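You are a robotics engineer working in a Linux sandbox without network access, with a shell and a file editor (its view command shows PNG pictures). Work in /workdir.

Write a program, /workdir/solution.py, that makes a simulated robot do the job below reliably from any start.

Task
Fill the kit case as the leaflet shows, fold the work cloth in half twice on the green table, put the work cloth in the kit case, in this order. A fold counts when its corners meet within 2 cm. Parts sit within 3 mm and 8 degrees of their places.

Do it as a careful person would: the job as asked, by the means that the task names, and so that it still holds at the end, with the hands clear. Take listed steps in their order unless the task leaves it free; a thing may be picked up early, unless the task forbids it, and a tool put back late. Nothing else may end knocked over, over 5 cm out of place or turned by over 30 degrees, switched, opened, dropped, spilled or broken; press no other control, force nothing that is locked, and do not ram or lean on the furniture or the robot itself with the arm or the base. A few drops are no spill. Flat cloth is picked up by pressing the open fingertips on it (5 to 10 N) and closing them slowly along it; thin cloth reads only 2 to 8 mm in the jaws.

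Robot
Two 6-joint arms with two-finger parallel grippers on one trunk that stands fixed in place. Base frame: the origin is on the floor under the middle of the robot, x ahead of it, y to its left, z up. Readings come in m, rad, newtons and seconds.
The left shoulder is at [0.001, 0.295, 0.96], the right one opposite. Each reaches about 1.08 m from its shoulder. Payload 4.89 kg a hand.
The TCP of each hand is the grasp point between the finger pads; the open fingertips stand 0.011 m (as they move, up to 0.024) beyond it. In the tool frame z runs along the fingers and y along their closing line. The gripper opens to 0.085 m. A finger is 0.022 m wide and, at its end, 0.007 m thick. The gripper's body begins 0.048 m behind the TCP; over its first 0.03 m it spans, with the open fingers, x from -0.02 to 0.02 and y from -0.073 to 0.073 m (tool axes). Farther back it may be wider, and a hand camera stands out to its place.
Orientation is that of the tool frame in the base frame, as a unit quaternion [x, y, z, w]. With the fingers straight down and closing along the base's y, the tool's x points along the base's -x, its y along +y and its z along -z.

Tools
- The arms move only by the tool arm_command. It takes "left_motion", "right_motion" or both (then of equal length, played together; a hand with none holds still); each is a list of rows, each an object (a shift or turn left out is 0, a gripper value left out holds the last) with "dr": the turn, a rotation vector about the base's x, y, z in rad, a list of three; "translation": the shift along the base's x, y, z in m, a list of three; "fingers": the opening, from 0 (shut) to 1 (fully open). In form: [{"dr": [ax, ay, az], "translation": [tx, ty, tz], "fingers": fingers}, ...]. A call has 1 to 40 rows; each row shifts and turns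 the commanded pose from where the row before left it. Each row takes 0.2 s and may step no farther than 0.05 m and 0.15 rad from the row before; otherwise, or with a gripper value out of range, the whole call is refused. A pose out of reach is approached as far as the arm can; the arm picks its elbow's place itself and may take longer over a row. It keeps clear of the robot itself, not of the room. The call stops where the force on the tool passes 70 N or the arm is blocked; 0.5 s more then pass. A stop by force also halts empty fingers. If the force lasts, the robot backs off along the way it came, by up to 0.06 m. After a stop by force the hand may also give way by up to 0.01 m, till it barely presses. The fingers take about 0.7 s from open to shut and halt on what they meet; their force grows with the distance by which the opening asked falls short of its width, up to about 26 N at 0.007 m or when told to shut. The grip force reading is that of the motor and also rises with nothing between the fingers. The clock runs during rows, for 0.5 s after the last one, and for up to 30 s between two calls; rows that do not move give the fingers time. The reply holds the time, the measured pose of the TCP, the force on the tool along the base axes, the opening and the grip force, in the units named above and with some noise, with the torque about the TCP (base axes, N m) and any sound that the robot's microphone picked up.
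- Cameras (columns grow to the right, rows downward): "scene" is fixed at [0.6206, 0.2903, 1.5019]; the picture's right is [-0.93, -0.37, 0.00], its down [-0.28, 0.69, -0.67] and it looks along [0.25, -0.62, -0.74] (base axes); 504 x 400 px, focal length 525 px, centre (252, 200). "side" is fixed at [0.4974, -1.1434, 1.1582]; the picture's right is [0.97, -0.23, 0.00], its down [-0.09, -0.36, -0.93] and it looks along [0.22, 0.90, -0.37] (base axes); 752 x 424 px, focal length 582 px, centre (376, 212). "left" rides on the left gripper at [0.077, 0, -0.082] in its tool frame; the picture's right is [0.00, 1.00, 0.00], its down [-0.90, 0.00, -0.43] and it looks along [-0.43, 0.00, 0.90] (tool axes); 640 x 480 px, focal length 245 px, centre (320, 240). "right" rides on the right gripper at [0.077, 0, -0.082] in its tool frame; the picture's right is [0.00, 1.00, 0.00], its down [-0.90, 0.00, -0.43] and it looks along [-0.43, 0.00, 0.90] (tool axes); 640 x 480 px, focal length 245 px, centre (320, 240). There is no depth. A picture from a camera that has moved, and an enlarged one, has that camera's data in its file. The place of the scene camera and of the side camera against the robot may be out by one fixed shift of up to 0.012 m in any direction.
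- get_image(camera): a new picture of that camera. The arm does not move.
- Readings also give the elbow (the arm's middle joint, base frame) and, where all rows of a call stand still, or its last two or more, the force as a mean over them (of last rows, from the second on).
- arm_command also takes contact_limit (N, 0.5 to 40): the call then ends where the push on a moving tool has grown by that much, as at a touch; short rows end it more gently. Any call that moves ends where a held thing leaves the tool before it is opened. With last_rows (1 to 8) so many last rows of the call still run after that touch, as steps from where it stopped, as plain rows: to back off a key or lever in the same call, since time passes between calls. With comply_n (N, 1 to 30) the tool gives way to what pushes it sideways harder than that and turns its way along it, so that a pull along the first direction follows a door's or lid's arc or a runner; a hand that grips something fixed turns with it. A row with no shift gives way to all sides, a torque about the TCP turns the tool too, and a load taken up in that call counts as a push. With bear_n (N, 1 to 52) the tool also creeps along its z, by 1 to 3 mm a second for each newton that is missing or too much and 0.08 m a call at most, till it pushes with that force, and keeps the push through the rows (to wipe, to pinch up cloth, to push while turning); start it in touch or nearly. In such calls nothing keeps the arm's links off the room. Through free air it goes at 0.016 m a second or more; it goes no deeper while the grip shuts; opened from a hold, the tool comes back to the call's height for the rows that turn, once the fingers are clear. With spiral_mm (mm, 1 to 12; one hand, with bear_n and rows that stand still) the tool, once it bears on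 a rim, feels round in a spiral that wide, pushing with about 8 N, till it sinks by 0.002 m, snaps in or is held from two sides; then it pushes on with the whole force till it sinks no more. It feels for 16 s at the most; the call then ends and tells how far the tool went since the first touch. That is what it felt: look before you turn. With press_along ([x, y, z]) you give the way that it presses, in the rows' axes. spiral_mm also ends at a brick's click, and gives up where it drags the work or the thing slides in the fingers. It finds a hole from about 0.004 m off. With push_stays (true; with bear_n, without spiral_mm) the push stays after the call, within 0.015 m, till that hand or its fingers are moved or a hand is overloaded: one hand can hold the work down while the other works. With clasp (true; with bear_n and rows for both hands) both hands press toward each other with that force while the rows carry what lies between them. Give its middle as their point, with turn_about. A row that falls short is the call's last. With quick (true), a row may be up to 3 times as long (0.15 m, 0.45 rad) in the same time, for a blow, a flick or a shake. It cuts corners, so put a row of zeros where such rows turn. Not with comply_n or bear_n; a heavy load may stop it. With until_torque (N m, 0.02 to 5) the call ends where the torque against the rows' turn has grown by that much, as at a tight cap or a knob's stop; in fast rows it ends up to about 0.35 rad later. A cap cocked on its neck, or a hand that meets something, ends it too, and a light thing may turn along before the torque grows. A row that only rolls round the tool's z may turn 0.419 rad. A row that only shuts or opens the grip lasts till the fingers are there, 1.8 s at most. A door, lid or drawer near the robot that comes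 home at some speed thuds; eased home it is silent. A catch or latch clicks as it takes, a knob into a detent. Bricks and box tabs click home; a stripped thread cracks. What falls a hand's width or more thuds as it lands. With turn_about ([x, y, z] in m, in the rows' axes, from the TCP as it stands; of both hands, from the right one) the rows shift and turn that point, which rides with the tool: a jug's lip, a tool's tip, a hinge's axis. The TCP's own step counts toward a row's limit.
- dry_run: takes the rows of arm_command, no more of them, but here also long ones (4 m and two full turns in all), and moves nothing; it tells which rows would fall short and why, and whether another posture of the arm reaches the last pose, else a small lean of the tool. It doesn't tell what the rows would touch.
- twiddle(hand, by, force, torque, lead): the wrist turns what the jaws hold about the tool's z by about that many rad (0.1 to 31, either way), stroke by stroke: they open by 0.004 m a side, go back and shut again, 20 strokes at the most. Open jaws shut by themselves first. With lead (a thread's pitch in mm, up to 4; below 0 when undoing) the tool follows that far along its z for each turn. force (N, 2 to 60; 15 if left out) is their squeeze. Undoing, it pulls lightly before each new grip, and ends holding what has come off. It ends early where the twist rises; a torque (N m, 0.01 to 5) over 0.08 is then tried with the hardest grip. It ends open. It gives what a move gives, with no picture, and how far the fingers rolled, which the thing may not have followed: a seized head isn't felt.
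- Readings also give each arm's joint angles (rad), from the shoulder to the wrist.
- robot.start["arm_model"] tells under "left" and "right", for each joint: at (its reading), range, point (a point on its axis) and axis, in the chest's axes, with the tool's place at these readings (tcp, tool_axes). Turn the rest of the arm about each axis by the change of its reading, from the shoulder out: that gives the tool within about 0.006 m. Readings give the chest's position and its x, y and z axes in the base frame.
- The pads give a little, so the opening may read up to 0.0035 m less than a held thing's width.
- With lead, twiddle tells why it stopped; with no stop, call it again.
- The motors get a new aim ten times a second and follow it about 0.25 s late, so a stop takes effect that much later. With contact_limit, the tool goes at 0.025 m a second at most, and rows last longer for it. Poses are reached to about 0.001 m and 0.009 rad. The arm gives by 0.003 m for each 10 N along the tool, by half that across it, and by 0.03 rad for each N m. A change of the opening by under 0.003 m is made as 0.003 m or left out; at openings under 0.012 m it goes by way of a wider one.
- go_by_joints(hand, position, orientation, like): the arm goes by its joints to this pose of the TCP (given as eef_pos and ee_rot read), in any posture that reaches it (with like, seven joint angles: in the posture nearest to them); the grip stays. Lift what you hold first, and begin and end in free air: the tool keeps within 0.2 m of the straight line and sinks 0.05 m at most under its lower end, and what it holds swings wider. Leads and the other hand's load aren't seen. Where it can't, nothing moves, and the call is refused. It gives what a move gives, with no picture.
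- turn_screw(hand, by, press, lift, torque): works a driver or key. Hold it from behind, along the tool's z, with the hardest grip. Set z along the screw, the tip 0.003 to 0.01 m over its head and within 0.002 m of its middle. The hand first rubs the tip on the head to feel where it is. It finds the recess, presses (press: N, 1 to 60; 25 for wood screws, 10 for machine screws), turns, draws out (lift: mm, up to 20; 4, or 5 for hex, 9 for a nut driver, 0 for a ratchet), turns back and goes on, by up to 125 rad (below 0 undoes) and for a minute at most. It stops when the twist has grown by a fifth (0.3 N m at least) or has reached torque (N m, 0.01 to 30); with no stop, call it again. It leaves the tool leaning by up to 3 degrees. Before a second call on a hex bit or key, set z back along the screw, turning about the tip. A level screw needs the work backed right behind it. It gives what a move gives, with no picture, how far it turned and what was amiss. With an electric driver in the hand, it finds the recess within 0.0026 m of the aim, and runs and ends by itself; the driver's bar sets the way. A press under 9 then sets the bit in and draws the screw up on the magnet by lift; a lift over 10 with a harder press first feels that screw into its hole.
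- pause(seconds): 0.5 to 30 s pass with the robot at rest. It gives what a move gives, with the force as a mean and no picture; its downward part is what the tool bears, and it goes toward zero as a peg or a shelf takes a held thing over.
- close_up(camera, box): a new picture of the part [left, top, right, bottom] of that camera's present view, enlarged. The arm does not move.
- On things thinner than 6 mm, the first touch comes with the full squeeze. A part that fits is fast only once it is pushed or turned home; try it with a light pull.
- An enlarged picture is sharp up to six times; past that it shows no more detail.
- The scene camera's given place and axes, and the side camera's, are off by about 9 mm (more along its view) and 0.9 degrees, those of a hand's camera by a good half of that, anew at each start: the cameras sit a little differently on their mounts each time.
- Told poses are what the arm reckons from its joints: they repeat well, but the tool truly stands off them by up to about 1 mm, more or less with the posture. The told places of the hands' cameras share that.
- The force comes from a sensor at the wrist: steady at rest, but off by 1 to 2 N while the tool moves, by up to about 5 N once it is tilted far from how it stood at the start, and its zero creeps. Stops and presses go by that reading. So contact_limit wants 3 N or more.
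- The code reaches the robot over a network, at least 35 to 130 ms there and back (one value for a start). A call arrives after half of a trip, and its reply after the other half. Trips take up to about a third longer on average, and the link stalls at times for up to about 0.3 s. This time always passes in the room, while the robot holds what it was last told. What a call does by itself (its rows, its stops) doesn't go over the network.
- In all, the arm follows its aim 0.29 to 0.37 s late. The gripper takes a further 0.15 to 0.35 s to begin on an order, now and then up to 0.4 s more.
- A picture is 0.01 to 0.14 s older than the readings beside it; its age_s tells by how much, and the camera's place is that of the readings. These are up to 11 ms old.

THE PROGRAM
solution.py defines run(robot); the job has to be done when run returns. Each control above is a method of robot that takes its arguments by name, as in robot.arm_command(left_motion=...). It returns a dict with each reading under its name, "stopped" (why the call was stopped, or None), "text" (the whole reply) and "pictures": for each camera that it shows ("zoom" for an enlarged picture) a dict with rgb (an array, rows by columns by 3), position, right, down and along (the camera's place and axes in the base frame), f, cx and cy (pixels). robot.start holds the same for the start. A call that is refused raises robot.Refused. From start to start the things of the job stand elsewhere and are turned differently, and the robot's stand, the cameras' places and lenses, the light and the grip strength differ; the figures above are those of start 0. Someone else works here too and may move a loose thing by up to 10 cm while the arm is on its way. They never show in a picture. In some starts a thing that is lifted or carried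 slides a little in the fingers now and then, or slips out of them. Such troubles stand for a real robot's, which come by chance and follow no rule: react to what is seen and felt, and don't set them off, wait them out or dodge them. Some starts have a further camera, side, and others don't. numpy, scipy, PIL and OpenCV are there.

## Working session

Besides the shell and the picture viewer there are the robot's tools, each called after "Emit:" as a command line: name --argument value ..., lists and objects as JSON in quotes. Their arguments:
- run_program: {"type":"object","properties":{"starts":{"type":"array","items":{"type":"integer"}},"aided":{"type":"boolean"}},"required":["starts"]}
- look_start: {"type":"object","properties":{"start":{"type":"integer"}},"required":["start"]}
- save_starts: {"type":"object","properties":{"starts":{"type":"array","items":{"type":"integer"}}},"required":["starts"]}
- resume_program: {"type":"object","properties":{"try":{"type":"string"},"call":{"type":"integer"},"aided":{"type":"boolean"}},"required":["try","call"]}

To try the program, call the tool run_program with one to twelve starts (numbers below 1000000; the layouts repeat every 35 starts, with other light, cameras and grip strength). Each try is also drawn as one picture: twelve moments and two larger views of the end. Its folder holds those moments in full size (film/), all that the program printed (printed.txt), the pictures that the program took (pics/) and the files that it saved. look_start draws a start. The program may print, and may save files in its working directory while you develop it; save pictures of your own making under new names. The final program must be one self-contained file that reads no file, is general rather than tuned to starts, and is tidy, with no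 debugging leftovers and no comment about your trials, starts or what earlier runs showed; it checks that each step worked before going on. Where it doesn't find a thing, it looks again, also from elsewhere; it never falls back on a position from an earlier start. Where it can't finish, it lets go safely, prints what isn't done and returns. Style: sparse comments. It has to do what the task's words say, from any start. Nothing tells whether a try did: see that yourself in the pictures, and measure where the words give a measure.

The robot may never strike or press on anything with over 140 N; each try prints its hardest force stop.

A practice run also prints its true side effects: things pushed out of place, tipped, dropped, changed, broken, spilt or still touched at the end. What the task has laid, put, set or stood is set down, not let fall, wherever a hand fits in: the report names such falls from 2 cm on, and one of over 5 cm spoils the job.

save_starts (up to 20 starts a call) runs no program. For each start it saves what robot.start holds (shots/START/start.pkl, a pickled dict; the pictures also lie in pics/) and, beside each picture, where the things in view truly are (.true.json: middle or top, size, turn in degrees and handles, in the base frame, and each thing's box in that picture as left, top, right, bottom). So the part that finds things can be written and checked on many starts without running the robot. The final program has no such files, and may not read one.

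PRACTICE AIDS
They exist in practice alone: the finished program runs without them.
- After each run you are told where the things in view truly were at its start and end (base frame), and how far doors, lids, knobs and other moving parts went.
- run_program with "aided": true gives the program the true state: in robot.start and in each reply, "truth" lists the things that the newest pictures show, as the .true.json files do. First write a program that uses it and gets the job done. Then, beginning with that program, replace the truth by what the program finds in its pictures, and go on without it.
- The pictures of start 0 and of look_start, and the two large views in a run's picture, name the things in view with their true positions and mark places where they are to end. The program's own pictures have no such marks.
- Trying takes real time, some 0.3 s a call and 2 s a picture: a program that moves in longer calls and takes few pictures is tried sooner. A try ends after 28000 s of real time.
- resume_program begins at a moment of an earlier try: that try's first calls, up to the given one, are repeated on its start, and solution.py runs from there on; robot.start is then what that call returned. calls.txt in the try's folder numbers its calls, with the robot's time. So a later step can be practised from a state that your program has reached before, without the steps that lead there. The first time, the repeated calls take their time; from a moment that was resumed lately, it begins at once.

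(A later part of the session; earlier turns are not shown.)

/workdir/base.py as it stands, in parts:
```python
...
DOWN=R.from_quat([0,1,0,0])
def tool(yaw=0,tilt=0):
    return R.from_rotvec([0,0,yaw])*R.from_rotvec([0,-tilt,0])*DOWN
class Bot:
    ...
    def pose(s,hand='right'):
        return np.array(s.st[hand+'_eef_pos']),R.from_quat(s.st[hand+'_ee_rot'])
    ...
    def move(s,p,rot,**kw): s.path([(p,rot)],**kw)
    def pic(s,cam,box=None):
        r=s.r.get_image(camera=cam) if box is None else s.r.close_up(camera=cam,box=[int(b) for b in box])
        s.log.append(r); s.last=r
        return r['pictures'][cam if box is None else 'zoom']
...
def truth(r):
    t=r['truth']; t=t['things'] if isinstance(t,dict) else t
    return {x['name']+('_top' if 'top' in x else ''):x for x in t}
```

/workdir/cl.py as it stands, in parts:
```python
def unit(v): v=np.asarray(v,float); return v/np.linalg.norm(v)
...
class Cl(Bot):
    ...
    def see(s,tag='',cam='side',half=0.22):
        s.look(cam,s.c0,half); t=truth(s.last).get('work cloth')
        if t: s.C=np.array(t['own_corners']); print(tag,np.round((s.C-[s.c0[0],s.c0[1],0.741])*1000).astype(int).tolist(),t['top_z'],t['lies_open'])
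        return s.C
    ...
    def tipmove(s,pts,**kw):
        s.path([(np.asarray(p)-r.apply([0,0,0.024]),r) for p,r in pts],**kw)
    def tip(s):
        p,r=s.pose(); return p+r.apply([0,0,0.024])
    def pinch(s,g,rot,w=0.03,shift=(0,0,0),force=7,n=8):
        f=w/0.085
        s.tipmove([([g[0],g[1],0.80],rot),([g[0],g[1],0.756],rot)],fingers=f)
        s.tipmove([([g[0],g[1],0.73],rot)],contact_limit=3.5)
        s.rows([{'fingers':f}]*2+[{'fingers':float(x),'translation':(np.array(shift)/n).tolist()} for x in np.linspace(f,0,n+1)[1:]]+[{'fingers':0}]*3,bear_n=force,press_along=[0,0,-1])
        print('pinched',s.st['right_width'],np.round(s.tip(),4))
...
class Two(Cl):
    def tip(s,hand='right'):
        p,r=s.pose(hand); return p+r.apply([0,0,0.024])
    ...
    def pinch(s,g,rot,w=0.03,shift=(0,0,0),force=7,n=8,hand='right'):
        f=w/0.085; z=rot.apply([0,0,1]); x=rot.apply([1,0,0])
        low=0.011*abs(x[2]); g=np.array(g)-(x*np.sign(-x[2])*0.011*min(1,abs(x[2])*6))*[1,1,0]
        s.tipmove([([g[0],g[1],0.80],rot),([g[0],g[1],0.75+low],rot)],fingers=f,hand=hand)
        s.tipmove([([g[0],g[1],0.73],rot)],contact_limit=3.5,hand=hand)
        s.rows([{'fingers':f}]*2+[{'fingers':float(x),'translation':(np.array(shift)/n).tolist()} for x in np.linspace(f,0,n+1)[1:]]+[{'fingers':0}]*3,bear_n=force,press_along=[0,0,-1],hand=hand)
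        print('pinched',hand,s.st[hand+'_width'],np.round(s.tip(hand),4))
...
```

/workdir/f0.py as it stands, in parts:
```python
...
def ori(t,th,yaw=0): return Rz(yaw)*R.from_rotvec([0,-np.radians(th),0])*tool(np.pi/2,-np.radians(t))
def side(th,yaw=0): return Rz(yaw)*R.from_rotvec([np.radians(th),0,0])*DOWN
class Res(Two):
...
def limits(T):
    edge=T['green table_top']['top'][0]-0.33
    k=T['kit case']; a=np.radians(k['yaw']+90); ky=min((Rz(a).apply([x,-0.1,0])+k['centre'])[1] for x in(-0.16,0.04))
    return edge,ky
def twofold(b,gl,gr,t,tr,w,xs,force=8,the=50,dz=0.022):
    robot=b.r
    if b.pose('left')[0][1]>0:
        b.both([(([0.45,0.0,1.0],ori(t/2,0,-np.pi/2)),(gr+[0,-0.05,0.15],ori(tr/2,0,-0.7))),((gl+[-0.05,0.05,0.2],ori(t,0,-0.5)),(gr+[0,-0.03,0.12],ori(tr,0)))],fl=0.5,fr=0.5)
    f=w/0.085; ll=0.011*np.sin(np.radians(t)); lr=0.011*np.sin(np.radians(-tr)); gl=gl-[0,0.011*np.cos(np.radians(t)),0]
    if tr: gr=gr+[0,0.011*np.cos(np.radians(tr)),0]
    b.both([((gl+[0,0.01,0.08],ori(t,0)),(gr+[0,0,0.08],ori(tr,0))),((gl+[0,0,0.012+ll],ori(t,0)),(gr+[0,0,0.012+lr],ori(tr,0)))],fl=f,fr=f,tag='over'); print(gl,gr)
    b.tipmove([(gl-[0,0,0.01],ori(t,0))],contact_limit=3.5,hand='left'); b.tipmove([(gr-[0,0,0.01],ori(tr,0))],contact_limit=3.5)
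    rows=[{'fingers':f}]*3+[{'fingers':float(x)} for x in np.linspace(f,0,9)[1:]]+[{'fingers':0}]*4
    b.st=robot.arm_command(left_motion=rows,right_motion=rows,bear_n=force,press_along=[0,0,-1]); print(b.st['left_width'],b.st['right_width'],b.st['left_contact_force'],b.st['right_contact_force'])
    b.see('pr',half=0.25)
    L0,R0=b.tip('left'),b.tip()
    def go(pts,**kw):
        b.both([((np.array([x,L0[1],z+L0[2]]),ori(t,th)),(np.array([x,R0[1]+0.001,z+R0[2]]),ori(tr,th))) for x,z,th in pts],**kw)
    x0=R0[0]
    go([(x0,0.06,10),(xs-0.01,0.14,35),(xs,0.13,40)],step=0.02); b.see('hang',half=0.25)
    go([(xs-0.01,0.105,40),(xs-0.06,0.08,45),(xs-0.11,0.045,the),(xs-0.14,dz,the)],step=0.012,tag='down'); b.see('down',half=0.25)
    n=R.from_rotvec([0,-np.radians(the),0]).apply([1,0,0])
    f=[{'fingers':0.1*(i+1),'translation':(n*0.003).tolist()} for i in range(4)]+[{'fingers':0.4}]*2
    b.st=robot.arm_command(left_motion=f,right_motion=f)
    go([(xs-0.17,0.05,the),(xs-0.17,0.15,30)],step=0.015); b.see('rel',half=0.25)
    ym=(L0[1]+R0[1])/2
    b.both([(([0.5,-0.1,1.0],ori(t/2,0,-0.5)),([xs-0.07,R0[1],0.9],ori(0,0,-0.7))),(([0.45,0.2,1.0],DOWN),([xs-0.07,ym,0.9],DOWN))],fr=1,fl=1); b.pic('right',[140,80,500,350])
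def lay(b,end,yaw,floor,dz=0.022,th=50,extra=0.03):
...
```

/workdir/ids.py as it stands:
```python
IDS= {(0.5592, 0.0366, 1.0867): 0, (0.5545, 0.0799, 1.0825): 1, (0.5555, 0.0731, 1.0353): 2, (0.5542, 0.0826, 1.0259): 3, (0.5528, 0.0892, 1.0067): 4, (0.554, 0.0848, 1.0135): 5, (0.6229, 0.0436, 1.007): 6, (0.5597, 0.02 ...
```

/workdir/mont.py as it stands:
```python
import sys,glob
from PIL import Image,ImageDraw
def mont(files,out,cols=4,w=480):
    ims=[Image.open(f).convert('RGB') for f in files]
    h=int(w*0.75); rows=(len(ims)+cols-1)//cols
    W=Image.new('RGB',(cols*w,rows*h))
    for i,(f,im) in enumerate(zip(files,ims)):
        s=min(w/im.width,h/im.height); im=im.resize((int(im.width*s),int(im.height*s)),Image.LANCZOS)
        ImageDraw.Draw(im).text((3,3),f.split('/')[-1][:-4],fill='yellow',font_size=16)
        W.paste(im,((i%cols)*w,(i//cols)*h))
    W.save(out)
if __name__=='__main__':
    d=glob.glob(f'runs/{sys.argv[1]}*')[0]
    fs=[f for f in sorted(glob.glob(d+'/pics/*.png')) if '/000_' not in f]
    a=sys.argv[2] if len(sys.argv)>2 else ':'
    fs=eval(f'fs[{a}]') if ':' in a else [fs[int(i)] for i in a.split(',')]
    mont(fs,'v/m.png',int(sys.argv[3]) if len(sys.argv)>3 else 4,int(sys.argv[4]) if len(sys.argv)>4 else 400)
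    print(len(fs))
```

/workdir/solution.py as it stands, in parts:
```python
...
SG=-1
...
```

View /workdir/v/m.png

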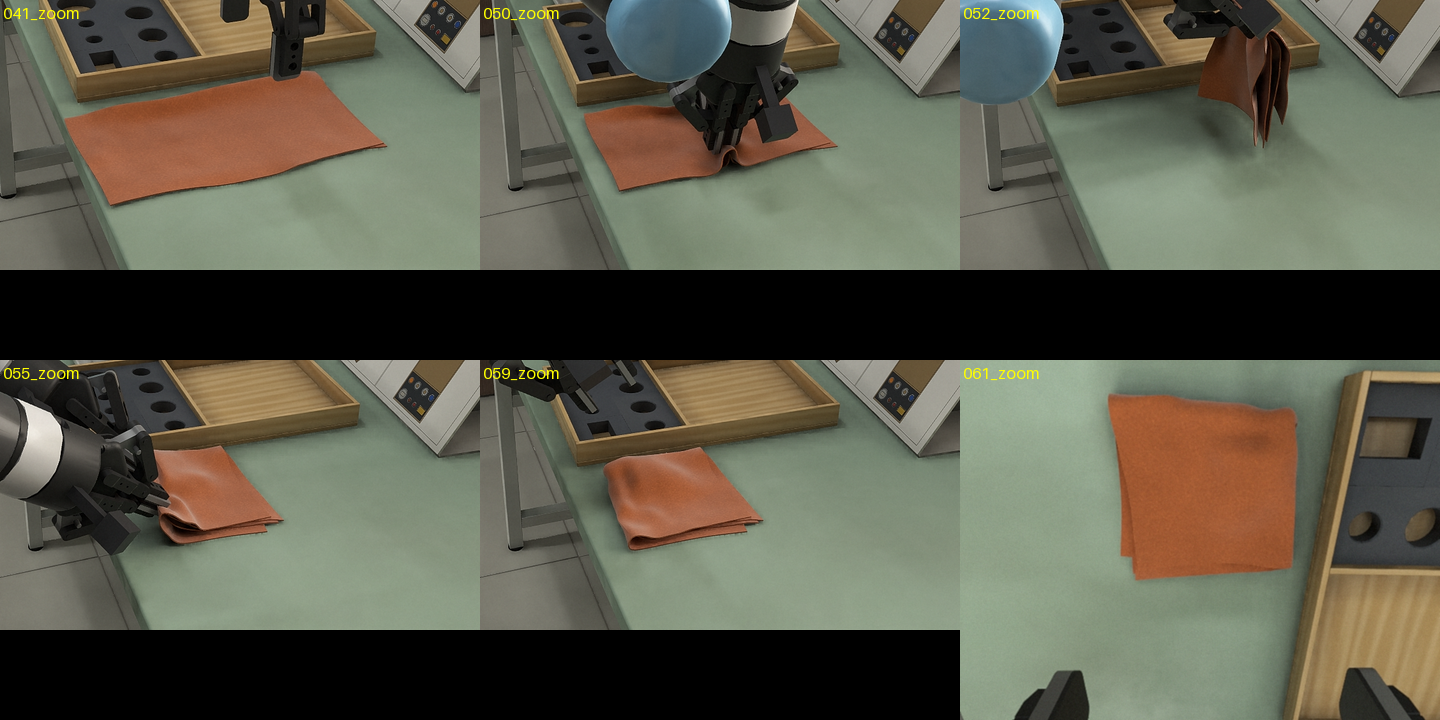

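```bash
cd /workdir && sed -n 22,36p runs/016_start4/calls.txt; sed -i 's/the=50,dz=0.022):/the=50,dz=0.022,shut=0):/; s/np.linspace(f,0,9)\[1:\]\]+\[{.fingers.:0}\]\*4/np.linspace(f,shut\/0.085,9)[1:]]+[{"fingers":shut\/0.085}]*4/' f0.py && grep -n shut f0.py | cut -c1-160
cat > e13.py <<'E'
def run(robot):
    b=Res(robot); edge,ky=limits(b.T)
    C=b.C; m=C.mean(0); v=unit(np.cross([0,0,1],C[0]+C[3]-C[1]-C[2])*[1,1,0]); v*=np.sign(v[1])
    gl,gr=(m+v*0.105,m+v*0.02)
    gl[2]=gr[2]=Z; b.c0=np.round(m+v*0.065,2)
    twofold(b,gl,gr,25,-10,W,edge+0.19+(0.036-W)/2,force=9,shut=SH)
E
(cat base.py ids.py cl.py f0.py; echo "W=0.06;SH=0"; cat e13.py) > solution.py
```

```text
22 47.7 s close_up
23 47.9 s get_image
24 48.0 s get_image
25 48.2 s get_image
26 48.4 s close_up
27 50.1 s arm_command
28 51.9 s arm_command
29 59.0 s arm_command
30 60.1 s arm_command
31 63.5 s arm_command
32 63.6 s close_up
33 68.0 s arm_command
34 70.3 s arm_command
35 71.9 s arm_command
36 73.5 s arm_command
21:def twofold(b,gl,gr,t,tr,w,xs,force=8,the=50,dz=0.022,shut=0):
29:    rows=[{'fingers':f}]*3+[{'fingers':float(x)} for x in np.linspace(f,shut/0.085,9)[1:]]+[{"fingers":shut/0.085}]*4
```

Emit:
resume_program --try "016_start4" --call 31 --aided true

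```text
start 4: the program ran to its end; ended at 102 s after 19 calls; force stops 0; side effects: none; picture: runs/017_start4/film.png
truly, at the start (base frame, m): kit case middle [0.748, -0.143, 0.755], turned -92.0 degrees; amber bead tube middle [0.801, 0.017, 0.772], turned -90.0 degrees; rose kit spool middle [0.737, 0.017, 0.766], turned -90.0 degrees; mint kit spool middle [0.801, 0.083, 0.766], turned -90.0 degrees; blue bead tube middle [0.737, 0.083, 0.772], turned -90.0 degrees; clasp tin middle [0.665, 0.018, 0.759], turned -90.0 degrees; needle case middle [0.859, 0.017, 0.77], turned -90.0 degrees; glue stick middle [0.859, 0.083, 0.775], turned -90.0 degrees; wax block middle [0.665, 0.085, 0.76], turned 0.0 degrees; work cloth middle [0.775, -0.455, 0.741], its own corners [[0.651, -0.31, 0.741], [0.631, -0.569, 0.741], [0.892, -0.593, 0.741], [0.913, -0.334, 0.741]], 100% lying open; green table top [0.9, 0.005, 0.74], turned -90.0 degrees; kit case top [0.812, -0.145, 0.746], turned -92.0 degrees; goods tray middle [0.755, 0.05, 0.746], turned -90.0 degrees; calculator middle [0.45, -0.73, 0.81], turned 174.0 degrees; teal t-shirt middle [0.757, 0.367, 0.762], its own corners (two of the hem, then the upper outer ends) [[0.706, 0.36, 0.745], [0.725, 0.369, 0.742], [0.795, 0.31, 0.741], [0.673, 0.445, 0.741]], the middle of its top edge [0.805, 0.411, 0.742], 23% lying open
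truly, at the end (base frame, m): kit case middle [0.748, -0.143, 0.755], turned -92.0 degrees; amber bead tube middle [0.801, 0.017, 0.772], turned -90.0 degrees; rose kit spool middle [0.737, 0.017, 0.766], turned -90.0 degrees; mint kit spool middle [0.801, 0.083, 0.766], turned -90.0 degrees; blue bead tube middle [0.737, 0.083, 0.772], turned -90.0 degrees; clasp tin middle [0.665, 0.018, 0.759], turned -90.0 degrees; needle case middle [0.859, 0.017, 0.77], turned -90.0 degrees; glue stick middle [0.859, 0.083, 0.775], turned -90.0 degrees; wax block middle [0.665, 0.085, 0.76], turned 0.0 degrees; work cloth middle [0.643, -0.332, 0.745], its own corners [[0.711, -0.396, 0.744], [0.706, -0.392, 0.741], [0.701, -0.394, 0.741], [0.706, -0.39, 0.746]], 26% lying open; green table top [0.9, 0.005, 0.74], turned -90.0 degrees; kit case top [0.812, -0.145, 0.746], turned -92.0 degrees; goods tray middle [0.755, 0.05, 0.746], turned -90.0 degrees; kit leaflet middle [1.064, -0.139, 0.873], turned -94.0 degrees; teal t-shirt middle [0.757, 0.367, 0.762], its own corners (two of the hem, then the upper outer ends) [[0.706, 0.36, 0.745], [0.725, 0.369, 0.742], [0.795, 0.31, 0.741], [0.673, 0.445, 0.741]], the middle of its top edge [0.805, 0.411, 0.742], 23% lying open
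start [[134, -63, 0], [-126, -63, 0], [-126, -65, 2], [132, -60, 2]] 0.754 0.54
over [ 0.701 -0.3    0.757] [ 0.702 -0.365  0.755] 0.06 0.06
[ 0.70048653 -0.30072428  0.741     ] [ 0.70130696 -0.36491805  0.741     ]
0.0065 0.0077 [-0.6, -0.9, 8.1] [1.5, 1.2, 8.6]
pr [[107, -65, 0], [-100, -66, 0], [-100, -69, 2], [105, -60, 2]] 0.767 0.41
hang [[67, -57, 20], [44, -62, 22], [40, -60, 22], [67, -53, 28]] 0.89 0.1
down [ 0.608 -0.301  0.768] [ 0.608 -0.365  0.766] 0.0036 0.0044
down [[11, -66, 3], [6, -62, 0], [1, -64, 0], [5, -61, 5]] 0.785 0.24
rel [[11, -66, 3], [6, -62, 0], [1, -64, 0], [6, -60, 5]] 0.766 0.26
```

```bash
cd /workdir && sed -i 's/^W=0.06;SH=0/W=0.05;SH=0.006/' solution.py
```

```text
(no output)
```

Emit:
resume_program --try "016_start4" --call 31 --aided true

```text
start 4: the program ran to its end; ended at 99 s after 19 calls; force stops 0; side effects: none; picture: runs/018_start4/film.png
truly, at the start (base frame, m): kit case middle [0.748, -0.143, 0.755], turned -92.0 degrees; amber bead tube middle [0.801, 0.017, 0.772], turned -90.0 degrees; rose kit spool middle [0.737, 0.017, 0.766], turned -90.0 degrees; mint kit spool middle [0.801, 0.083, 0.766], turned -90.0 degrees; blue bead tube middle [0.737, 0.083, 0.772], turned -90.0 degrees; clasp tin middle [0.665, 0.018, 0.759], turned -90.0 degrees; needle case middle [0.859, 0.017, 0.77], turned -90.0 degrees; glue stick middle [0.859, 0.083, 0.775], turned -90.0 degrees; wax block middle [0.665, 0.085, 0.76], turned 0.0 degrees; work cloth middle [0.775, -0.455, 0.741], its own corners [[0.651, -0.31, 0.741], [0.631, -0.569, 0.741], [0.892, -0.593, 0.741], [0.913, -0.334, 0.741]], 100% lying open; green table top [0.9, 0.005, 0.74], turned -90.0 degrees; kit case top [0.812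, -0.145, 0.746], turned -92.0 degrees; goods tray middle [0.755, 0.05, 0.746], turned -90.0 degrees; calculator middle [0.45, -0.73, 0.81], turned 174.0 degrees; teal t-shirt middle [0.757, 0.367, 0.762], its own corners (two of the hem, then the upper outer ends) [[0.706, 0.36, 0.745], [0.725, 0.369, 0.742], [0.795, 0.31, 0.741], [0.673, 0.445, 0.741]], the middle of its top edge [0.805, 0.411, 0.742], 23% lying open
truly, at the end (base frame, m): kit case middle [0.748, -0.143, 0.755], turned -92.0 degrees; amber bead tube middle [0.801, 0.017, 0.772], turned -90.0 degrees; rose kit spool middle [0.737, 0.017, 0.766], turned -90.0 degrees; mint kit spool middle [0.801, 0.083, 0.766], turned -90.0 degrees; blue bead tube middle [0.737, 0.083, 0.772], turned -90.0 degrees; clasp tin middle [0.665, 0.018, 0.759], turned -90.0 degrees; needle case middle [0.859, 0.017, 0.77], turned -90.0 degrees; glue stick middle [0.859, 0.083, 0.775], turned -90.0 degrees; wax block middle [0.665, 0.085, 0.76], turned 0.0 degrees; work cloth middle [0.653, -0.335, 0.746], its own corners [[0.714, -0.405, 0.744], [0.711, -0.398, 0.743], [0.707, -0.396, 0.741], [0.715, -0.398, 0.746]], 26% lying open; green table top [0.9, 0.005, 0.74], turned -90.0 degrees; kit case top [0.812, -0.145, 0.746], turned -92.0 degrees; goods tray middle [0.755, 0.05, 0.746], turned -90.0 degrees; kit leaflet middle [1.064, -0.139, 0.873], turned -94.0 degrees; teal t-shirt middle [0.757, 0.367, 0.762], its own corners (two of the hem, then the upper outer ends) [[0.706, 0.36, 0.745], [0.725, 0.369, 0.742], [0.795, 0.31, 0.741], [0.673, 0.445, 0.741]], the middle of its top edge [0.805, 0.411, 0.742], 23% lying open
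start [[134, -63, 0], [-126, -63, 0], [-126, -65, 2], [132, -60, 2]] 0.754 0.54
over [ 0.701 -0.301  0.758] [ 0.701 -0.366  0.755] 0.05 0.05
[ 0.70048653 -0.30072428  0.741     ] [ 0.70130696 -0.36491805  0.741     ]
0.01 0.0048 [-0.6, -1.0, 9.2] [0.5, 1.6, 8.8]
pr [[107, -71, 0], [-100, -73, 0], [-98, -76, 1], [108, -65, 1]] 0.766 0.42
hang [[79, -75, 25], [67, -73, 25], [60, -71, 24], [79, -69, 29]] 0.885 0.11
down [ 0.614 -0.301  0.768] [ 0.612 -0.364  0.766] 0.0095 0.0048
down [[15, -75, 3], [12, -68, 2], [7, -67, 0], [15, -68, 5]] 0.778 0.24
rel [[14, -75, 3], [11, -68, 2], [7, -66, 0], [15, -68, 5]] 0.762 0.26
```

```bash
cd /workdir && tail -1 runs/017_start4/calls.txt; cat > e14.py <<'E'
def run(robot):
    b=Res(robot); edge,ky=limits(b.T)
    K=np.array(b.T['work cloth']['corners']); print(K); K=K[np.argsort(K[:,0])[:2]]; K=K[np.argsort(K[:,1])]; v=unit((K[1]-K[0])*[1,1,0]); u=np.array([v[1],-v[0],0]); yaw=np.arctan2(u[1],u[0])
    w=W; g=K.mean(0)+u*(w/2-0.006)-v*0.008
    b.pinch(g,ori(0,0,yaw),w,shift=u*(w/2-0.005),n=10); b.see('pinch'); p=b.tip()
    b.tipmove([(p+[0.0,0,0.05],ori(0,0,yaw)),(p+u*0.06+[0,0,0.13],ori(0,0,yaw)),(p+u*0.06+[0,0,0.2],ori(0,0,yaw))],step=0.015); b.see('up')
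    k=b.T['kit case_top']; yaw=np.radians(k['yaw']+90); v=np.array([-np.sin(yaw),np.cos(yaw),0]); b.c0=np.array(k['top'])
    b.tipmove([(np.array([0.75,p[1],0.95]),ori(0,0,-np.pi/2*SG)),(b.c0+v*0.06+[0,0,0.2],side(10,yaw))],step=0.025)
    lay(b,b.c0-v*0.055,yaw,0.747,dz=0.03,th=45,extra=0.0)
    b.move([b.c0[0],b.c0[1],0.92],DOWN,fingers=1); b.pic('right',[170,100,470,325]); b.see('end')
E
python3 - <<'E'
s=open('/workdir/e14.py').read()
# grip with the camera on the left so that a +90 degree turn ends at yaw 0
s=s.replace("ori(0,0,yaw)","tool(yaw-np.pi/2)").replace("ori(0,0,-np.pi/2*SG)","tool(0)")
open('/workdir/e14.py','w').write(s)
E
(cat base.py ids.py cl.py f0.py; echo "W=0.04"; cat e14.py) > solution.py
```

```text
50 101.7 s close_up
```

Emit:
resume_program --try "017_start4" --call 50 --aided true

```text
start 4: the program ran to its end; ended at 137 s after 22 calls; force stops 0; side effects: none; picture: runs/019_start4/film.png
truly, at the start (base frame, m): kit case middle [0.748, -0.143, 0.755], turned -92.0 degrees; amber bead tube middle [0.801, 0.017, 0.772], turned -90.0 degrees; rose kit spool middle [0.737, 0.017, 0.766], turned -90.0 degrees; mint kit spool middle [0.801, 0.083, 0.766], turned -90.0 degrees; blue bead tube middle [0.737, 0.083, 0.772], turned -90.0 degrees; clasp tin middle [0.665, 0.018, 0.759], turned -90.0 degrees; needle case middle [0.859, 0.017, 0.77], turned -90.0 degrees; glue stick middle [0.859, 0.083, 0.775], turned -90.0 degrees; wax block middle [0.665, 0.085, 0.76], turned 0.0 degrees; work cloth middle [0.775, -0.455, 0.741], its own corners [[0.651, -0.31, 0.741], [0.631, -0.569, 0.741], [0.892, -0.593, 0.741], [0.913, -0.334, 0.741]], 100% lying open; green table top [0.9, 0.005, 0.74], turned -90.0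 degrees; kit case top [0.812, -0.145, 0.746], turned -92.0 degrees; goods tray middle [0.755, 0.05, 0.746], turned -90.0 degrees; calculator middle [0.45, -0.73, 0.81], turned 174.0 degrees; teal t-shirt middle [0.757, 0.367, 0.762], its own corners (two of the hem, then the upper outer ends) [[0.706, 0.36, 0.745], [0.725, 0.369, 0.742], [0.795, 0.31, 0.741], [0.673, 0.445, 0.741]], the middle of its top edge [0.805, 0.411, 0.742], 23% lying open
truly, at the end (base frame, m): kit case middle [0.748, -0.143, 0.755], turned -92.0 degrees; amber bead tube middle [0.801, 0.017, 0.772], turned -90.0 degrees; rose kit spool middle [0.737, 0.017, 0.766], turned -90.0 degrees; mint kit spool middle [0.801, 0.083, 0.766], turned -90.0 degrees; blue bead tube middle [0.737, 0.083, 0.772], turned -90.0 degrees; clasp tin middle [0.665, 0.018, 0.759], turned -90.0 degrees; needle case middle [0.859, 0.017, 0.77], turned -90.0 degrees; glue stick middle [0.859, 0.083, 0.775], turned -90.0 degrees; wax block middle [0.665, 0.085, 0.76], turned 0.0 degrees; work cloth middle [0.798, -0.141, 0.761], its own corners [[0.72, -0.075, 0.777], [0.812, -0.163, 0.747], [0.864, -0.091, 0.747], [0.849, -0.102, 0.771]], 26% lying open; green table top [0.9, 0.005, 0.74], turned -90.0 degrees; kit case top [0.812, -0.145, 0.746], turned -92.0 degrees; kit leaflet middle [1.064, -0.139, 0.873], turned -94.0 degrees; goods tray middle [0.755, 0.05, 0.746], turned -90.0 degrees; teal t-shirt middle [0.757, 0.367, 0.762], its own corners (two of the hem, then the upper outer ends) [[0.706, 0.36, 0.745], [0.725, 0.369, 0.742], [0.795, 0.31, 0.741], [0.673, 0.445, 0.741]], the middle of its top edge [0.805, 0.411, 0.742], 23% lying open
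start [[68, -64, 3], [63, -60, 0], [58, -62, 0], [63, -58, 5]] 0.766 0.26
[[ 0.58  -0.4    0.754]
 [ 0.711 -0.396  0.744]
 [ 0.701 -0.264  0.749]
 [ 0.579 -0.278  0.755]]
pinched right 0.0077 [ 0.6088 -0.3466  0.7433]
pinch [[72, -59, 3], [67, -56, 0], [62, -58, 0], [64, -55, 5]] 0.772 0.24
up [[-8, 42, 0], [-33, -14, 0], [16, -55, 79], [36, -54, 101]] 0.959 0.14
hang [[-97, 68, 38], [0, -16, 11], [53, 67, 18], [34, 79, 40]] 0.89 0.16
down [[-92, 70, 36], [0, -18, 6], [50, 50, 6], [32, 41, 32]] 0.791 0.26
rel [[-92, 70, 36], [0, -18, 6], [52, 54, 6], [37, 43, 30]] 0.789 0.26
end [[-92, 70, 36], [0, -18, 6], [52, 54, 6], [37, 43, 30]] 0.789 0.26
```

```bash
cd /workdir && python3 mont.py 019 -8: 4 400
```

```text
8
```

View /workdir/v/m.png

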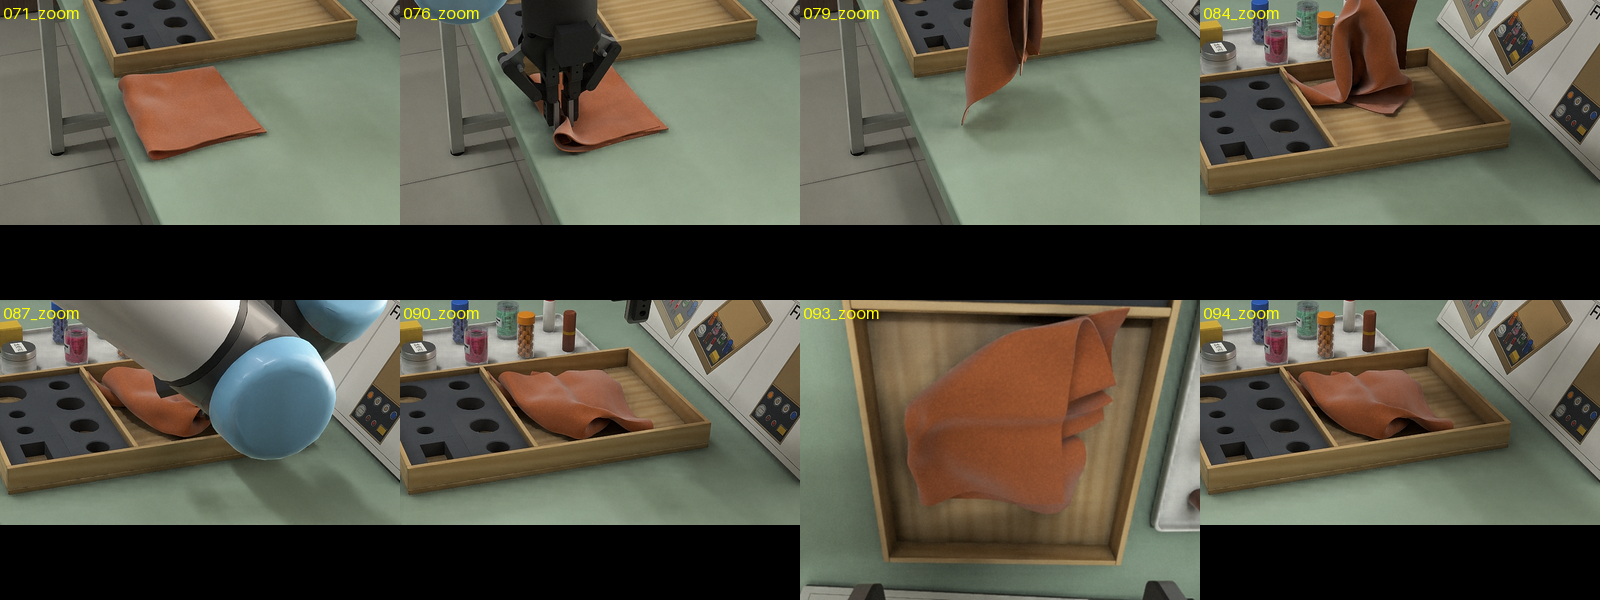

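```bash
cd /workdir && cat > e15.py <<'E'
def run(robot):
    b=Bot(robot); p0,r0=b.pose()
    first=True
    for yaw in (np.pi/2,-np.pi/2):
      for y in (-0.32,-0.37,-0.42,-0.5):
        out=[]
        for th in (35,45,55):
            rot=R.from_rotvec([0,-np.radians(th),0])*tool(yaw)
            p=np.array([0.62,y,0.725])-rot.apply([0,0,0.024])
            rows=[{'translation':(p-p0).tolist(),'dr':(rot*r0.inv()).as_rotvec().tolist()}]+[{'translation':[-0.01,0,0]}]*16
            r=robot.dry_run(right_motion=rows)
            if first: print(r['text'][:700],[k for k in r]); first=False
            out.append(r['text'][:160])
        print(round(yaw,1),y,*out,sep='\n   ') if y==-0.37 else None
E
cat base.py e15.py > solution.py
```

```text
(no output)
```

Emit:
run_program --starts '[0]'

```text
start 0: the program ran to its end; ended at 2 s after 24 calls; force stops 0; side effects: none; picture: runs/020_start0/film.png
truly, at the start (base frame, m): kit case middle [0.79, -0.303, 0.755], turned -85.0 degrees; amber bead tube middle [0.814, -0.135, 0.772], turned -90.0 degrees; rose kit spool middle [0.75, -0.135, 0.766], turned -90.0 degrees; mint kit spool middle [0.815, -0.069, 0.766], turned -90.0 degrees; blue bead tube middle [0.751, -0.069, 0.772], turned -90.0 degrees; clasp tin middle [0.678, -0.133, 0.759], turned -90.0 degrees; needle case middle [0.872, -0.135, 0.77], turned -90.0 degrees; glue stick middle [0.873, -0.069, 0.775], turned -90.0 degrees; wax block middle [0.679, -0.066, 0.76], turned 0.0 degrees; work cloth middle [0.831, -0.6, 0.741], its own corners [[0.685, -0.477, 0.741], [0.706, -0.736, 0.741], [0.968, -0.719, 0.741], [0.947, -0.46, 0.741]], 100% lying open; green table top [0.9, -0.145, 0.74], turned -90.0 degrees; kit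 case top [0.854, -0.297, 0.746], turned -85.0 degrees; teal t-shirt middle [0.757, 0.217, 0.762], its own corners (two of the hem, then the upper outer ends) [[0.706, 0.21, 0.745], [0.725, 0.219, 0.742], [0.795, 0.16, 0.741], [0.673, 0.295, 0.741]], the middle of its top edge [0.805, 0.261, 0.742], 23% lying open; goods tray middle [0.769, -0.102, 0.746], turned -90.0 degrees
truly, at the end (base frame, m): kit case middle [0.79, -0.303, 0.755], turned -85.0 degrees; amber bead tube middle [0.814, -0.135, 0.772], turned -90.0 degrees; rose kit spool middle [0.75, -0.135, 0.766], turned -90.0 degrees; mint kit spool middle [0.815, -0.069, 0.766], turned -90.0 degrees; blue bead tube middle [0.751, -0.069, 0.772], turned -90.0 degrees; clasp tin middle [0.678, -0.133, 0.759], turned -90.0 degrees; needle case middle [0.872, -0.135, 0.77], turned -90.0 degrees; glue stick middle [0.873, -0.069, 0.775], turned -90.0 degrees; wax block middle [0.679, -0.066, 0.76], turned 0.0 degrees; work cloth middle [0.831, -0.6, 0.741], its own corners [[0.685, -0.477, 0.741], [0.706, -0.736, 0.741], [0.968, -0.719, 0.741], [0.947, -0.46, 0.741]], 100% lying open; green table top [0.9, -0.145, 0.74], turned -90.0 degrees; kit case top [0.854, -0.297, 0.746], turned -85.0 degrees; teal t-shirt middle [0.757, 0.217, 0.762], its own corners (two of the hem, then the upper outer ends) [[0.706, 0.21, 0.745], [0.725, 0.219, 0.742], [0.795, 0.16, 0.741], [0.673, 0.295, 0.741]], the middle of its top edge [0.805, 0.261, 0.742], 23% lying open; goods tray middle [0.769, -0.102, 0.746], turned -90.0 degrees
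right hand would fall short: row 17 (row 17: the arm would meet the robot's body; short by 0.008 m and 0.0 rad; no clear posture reaches the last pose from here; it does with the tool turned by [0.0, -0.262, 0.0] rad about the base axes) ['stopped', 'text', 'right hand would fall short', 'pictures']
1.6
   -0.37
   right hand would fall short: row 16, 17 (row 16: the arm would meet the robot's body; short by 0.011 m and 0.0 rad; no clear posture reaches the last pose from 
   right hand would fall short: row 12, 13, 14, 15, 16, 17 (row 12: the arm would meet the robot's body; short by 0.009 m and 0.0 rad; no clear posture reaches the
   right hand would fall short: row 9, 10, 11, 12, 13, 14, 15, 16, 17 (row 9: the arm would meet the robot's body; short by 0.004 m and 0.0 rad; another posture of
-1.6
   -0.37
   right hand would fall short: row 16, 17 (row 16: the arm would meet the robot's body; short by 0.011 m and 0.0 rad; no clear posture reaches the last pose from 
   right hand would fall short: row 12, 13, 14, 15, 16, 17 (row 12: the arm would meet the robot's body; short by 0.009 m and 0.0 rad; no clear posture reaches the
   right hand would fall short: row 9, 10, 11, 12, 13, 14, 15, 16, 17 (row 9: the arm would meet the robot's body; short by 0.005 m and 0.0 rad; another posture of
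```

```bash
cd /workdir && sed -i 's/go(\[(xs-0.17,0.05,the),(xs-0.17,0.15,30)\],step=0.015)/go([(xs-0.17,0.04,the-5),(xs-0.18,0.10,30),(xs-0.17,0.15,20)],step=0.015)/' f0.py && cat >> f0.py <<'E'
def carry(b,edge,th=42,dy=0):
    K=np.array(truth(b.last)['work cloth']['corners']); print(K.tolist()); K=K[np.argsort(K[:,0])[:2]]; y=K[:,1].mean()+dy
    rot=lambda t:R.from_rotvec([0,-np.radians(t),0])*tool(-np.pi/2)
    n=R.from_rotvec([0,-np.radians(th),0]).apply([1,0,0]); w=0.06
    low=np.array([edge-0.007,y,Z+0.006])
    b.tipmove([([edge-0.03,y,0.86],rot(20)),(low+[-0.045,0,0.03]+n*w/2,rot(th-8)),(low+[-0.04,0,-0.03]+n*w/2,rot(th-3))],fingers=w/0.085,tag='pre')
    b.tipmove([(low+[-0.012,0,-0.028]+n*w/2,rot(th)),(low+n*w/2,rot(th))],step=0.01); b.see('under')
    b.rows([{'fingers':float(f),'translation':(-n*(w-0.008)/2/8).tolist()} for f in np.linspace(w,0,9)[1:]/0.085]+[{'fingers':0}]*3,tag='shut'); b.see('shut')
    p=b.tip()
    b.tipmove([(p+[0.01,0,0.05],rot(th-10)),(p+[0.06,0,0.13],rot(0)),(p+[0.08,0,0.2],rot(0))],step=0.015,tag='up'); b.see('up',half=0.3)
    k=b.T['kit case_top']; yaw=np.radians(k['yaw']+90); v=np.array([-np.sin(yaw),np.cos(yaw),0]); b.c0=np.array(k['top'])
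    b.tipmove([(np.array([0.78,p[1],0.95]),tool(0)),(b.c0+v*0.06+[0,0,0.2],side(10,yaw))],step=0.025)
    lay(b,b.c0-v*0.055,yaw,0.747,dz=0.03,th=45,extra=0.0)
    b.move([b.c0[0],b.c0[1],0.92],DOWN,fingers=1); b.pic('right',[170,100,470,325])
E
cat > e16.py <<'E'
def run(robot):
    b=Res(robot); edge,ky=limits(b.T)
    C=b.C; m=C.mean(0); v=unit(np.cross([0,0,1],C[0]+C[3]-C[1]-C[2])*[1,1,0]); v*=np.sign(v[1])
    m[0]+=0.002
    gl,gr=(m+v*0.105,m+v*0.02)
    gl[2]=gr[2]=Z; b.c0=np.round(m+v*0.065,2)
    twofold(b,gl,gr,25,-10,0.056,edge+0.138,force=9,shut=0.0,the=48)
    carry(b,edge)
E
cat base.py ids.py cl.py f0.py e16.py > solution.py
```

```text
(no output)
```

Emit:
resume_program --try "016_start4" --call 31 --aided true

```text
start 4: the program ran to its end; ended at 136 s after 37 calls; force stops 0; side effects: none; picture: runs/021_start4/film.png
truly, at the start (base frame, m): kit case middle [0.748, -0.143, 0.755], turned -92.0 degrees; amber bead tube middle [0.801, 0.017, 0.772], turned -90.0 degrees; rose kit spool middle [0.737, 0.017, 0.766], turned -90.0 degrees; mint kit spool middle [0.801, 0.083, 0.766], turned -90.0 degrees; blue bead tube middle [0.737, 0.083, 0.772], turned -90.0 degrees; clasp tin middle [0.665, 0.018, 0.759], turned -90.0 degrees; needle case middle [0.859, 0.017, 0.77], turned -90.0 degrees; glue stick middle [0.859, 0.083, 0.775], turned -90.0 degrees; wax block middle [0.665, 0.085, 0.76], turned 0.0 degrees; work cloth middle [0.775, -0.455, 0.741], its own corners [[0.651, -0.31, 0.741], [0.631, -0.569, 0.741], [0.892, -0.593, 0.741], [0.913, -0.334, 0.741]], 100% lying open; green table top [0.9, 0.005, 0.74], turned -90.0 degrees; kit case top [0.812, -0.145, 0.746], turned -92.0 degrees; goods tray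 middle [0.755, 0.05, 0.746], turned -90.0 degrees; calculator middle [0.45, -0.73, 0.81], turned 174.0 degrees; teal t-shirt middle [0.757, 0.367, 0.762], its own corners (two of the hem, then the upper outer ends) [[0.706, 0.36, 0.745], [0.725, 0.369, 0.742], [0.795, 0.31, 0.741], [0.673, 0.445, 0.741]], the middle of its top edge [0.805, 0.411, 0.742], 23% lying open
truly, at the end (base frame, m): kit case middle [0.748, -0.143, 0.755], turned -92.0 degrees; amber bead tube middle [0.801, 0.017, 0.772], turned -90.0 degrees; rose kit spool middle [0.737, 0.017, 0.766], turned -90.0 degrees; mint kit spool middle [0.801, 0.083, 0.766], turned -90.0 degrees; blue bead tube middle [0.737, 0.083, 0.772], turned -90.0 degrees; clasp tin middle [0.665, 0.018, 0.759], turned -90.0 degrees; needle case middle [0.859, 0.017, 0.77], turned -90.0 degrees; glue stick middle [0.859, 0.083, 0.775], turned -90.0 degrees; wax block middle [0.665, 0.085, 0.76], turned 0.0 degrees; work cloth middle [0.801, -0.149, 0.76], its own corners [[0.753, -0.056, 0.756], [0.832, -0.128, 0.747], [0.871, -0.11, 0.758], [0.836, -0.099, 0.747]], 26% lying open; green table top [0.9, 0.005, 0.74], turned -90.0 degrees; kit case top [0.812, -0.145, 0.746], turned -92.0 degrees; kit leaflet middle [1.064, -0.139, 0.873], turned -94.0 degrees; goods tray middle [0.755, 0.05, 0.746], turned -90.0 degrees; teal t-shirt middle [0.757, 0.367, 0.762], its own corners (two of the hem, then the upper outer ends) [[0.706, 0.36, 0.745], [0.725, 0.369, 0.742], [0.795, 0.31, 0.741], [0.673, 0.445, 0.741]], the middle of its top edge [0.805, 0.411, 0.742], 23% lying open
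start [[134, -63, 0], [-126, -63, 0], [-126, -65, 2], [132, -60, 2]] 0.754 0.54
over [ 0.703 -0.301  0.757] [ 0.703 -0.364  0.755] 0.0559 0.0559
[ 0.70248653 -0.30072428  0.741     ] [ 0.70330696 -0.36491805  0.741     ]
0.008 0.0065 [-0.4, -2.3, 7.7] [1.3, 2.2, 10.5]
pr [[109, -66, 0], [-99, -71, 0], [-98, -74, 1], [108, -60, 2]] 0.767 0.42
hang [[14, -61, 19], [-1, -76, 24], [-6, -62, 20], [14, -54, 26]] 0.886 0.11
down [ 0.568 -0.302  0.766] [ 0.568 -0.364  0.765] 0.0027 0.0065
down [[-26, -61, 3], [-32, -66, 0], [-37, -56, 0], [-30, -55, 5]] 0.781 0.23
rel [[-26, -62, 3], [-32, -67, 0], [-37, -57, 0], [-29, -55, 5]] 0.767 0.26
[[0.544, -0.404, 0.754], [0.674, -0.392, 0.744], [0.659, -0.267, 0.741], [0.547, -0.276, 0.761]]
pre t 106.6 [0.5292, -0.3387, 0.7572] [0.665, 0.666, 0.236, 0.24] F [-2.1, 2.3, 2.1] w 0.0604 0.1 
under [[-26, -63, 3], [-32, -67, 0], [-37, -57, 0], [-29, -55, 5]] 0.776 0.25
shut t 111.9 [0.551, -0.3403, 0.7672] [0.661, 0.66, 0.252, 0.254] F [-1.5, 2.3, 1.8] w 0.008 31.7 
shut [[-21, -60, 3], [-27, -65, 0], [-32, -55, 0], [-27, -52, 5]] 0.781 0.24
up t 116.0 [0.647, -0.3406, 0.9727] [0.706, 0.708, 0.001, -0.001] F [0.0, -0.2, -0.4] w 0.0068 29.1 
up [[-80, 54, 14], [-108, -34, 22], [-49, -72, 110], [-48, -33, 96]] 0.974 0.15
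hang [[-47, 86, 6], [21, 29, 6], [53, 56, 37], [18, 70, 29]] 0.898 0.15
down [[-59, 88, 14], [20, 17, 6], [59, 35, 17], [23, 46, 6]] 0.796 0.25
rel [[-59, 89, 15], [20, 17, 6], [59, 35, 17], [24, 46, 6]] 0.794 0.26
```

```bash
cd /workdir && python3 mont.py 021 -12: 4 400
```

```text
12
```

View /workdir/v/m.png

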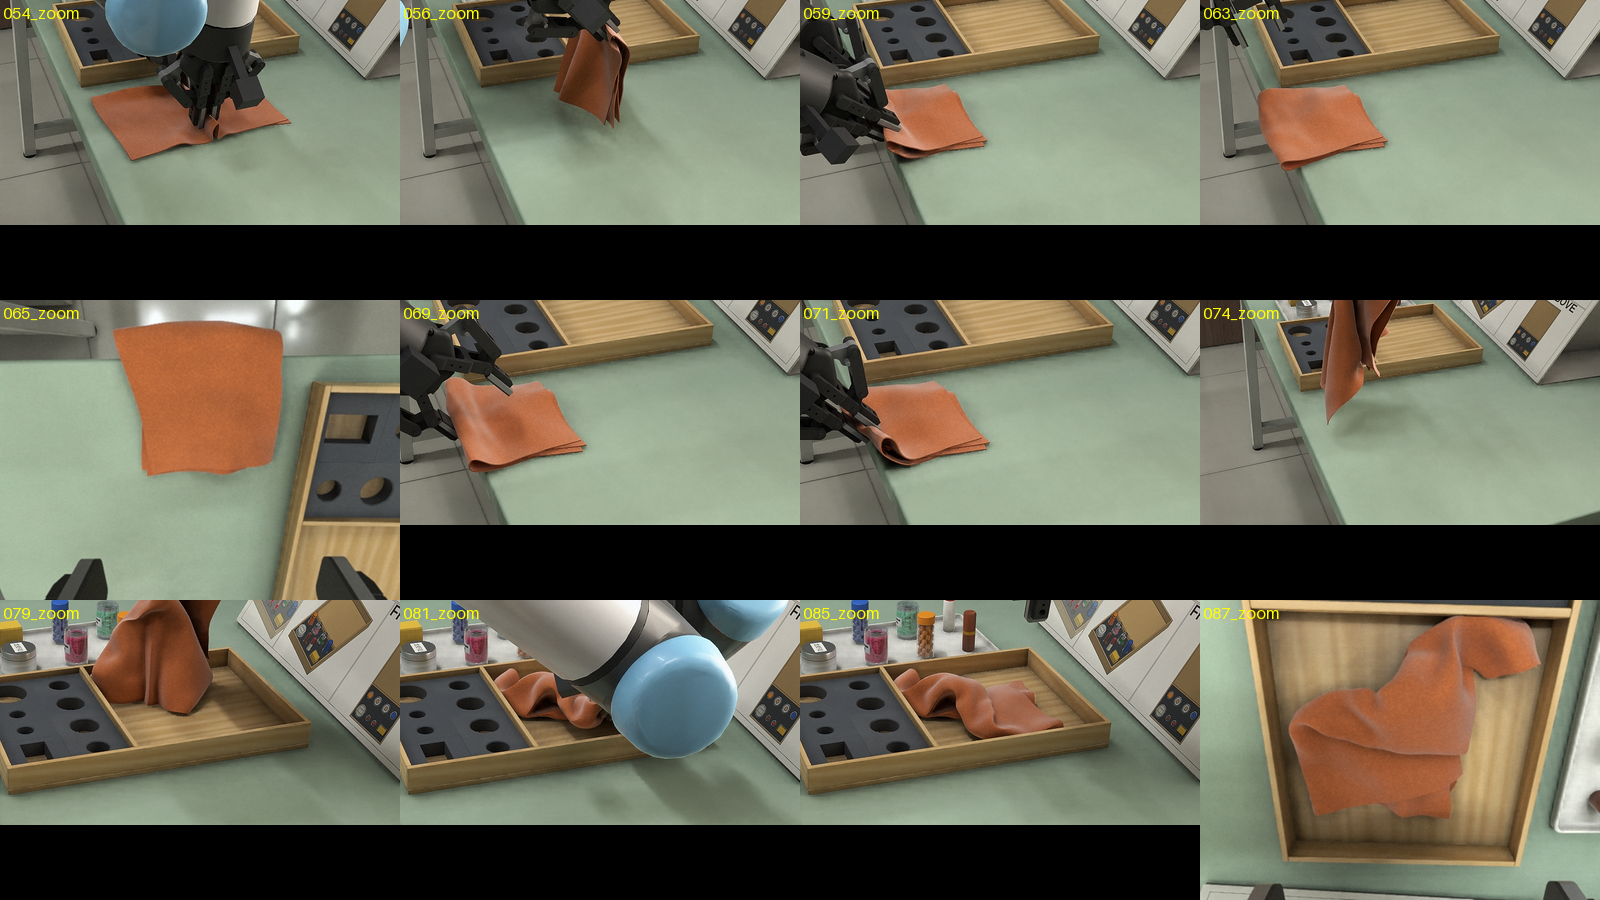

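```bash
cd /workdir && python3 -c "
from PIL import Image
a=[Image.open('runs/021_start4/pics/%s_zoom.png'%n).crop((0,140,400,360)).resize((800,440),Image.LANCZOS) for n in('059','063','069','071')]
W=Image.new('RGB',(1600,880))
for i,m in enumerate(a): W.paste(m,((i%2)*800,(i//2)*440))
W.save('v/m.png')"
```

```text
(no output)
```

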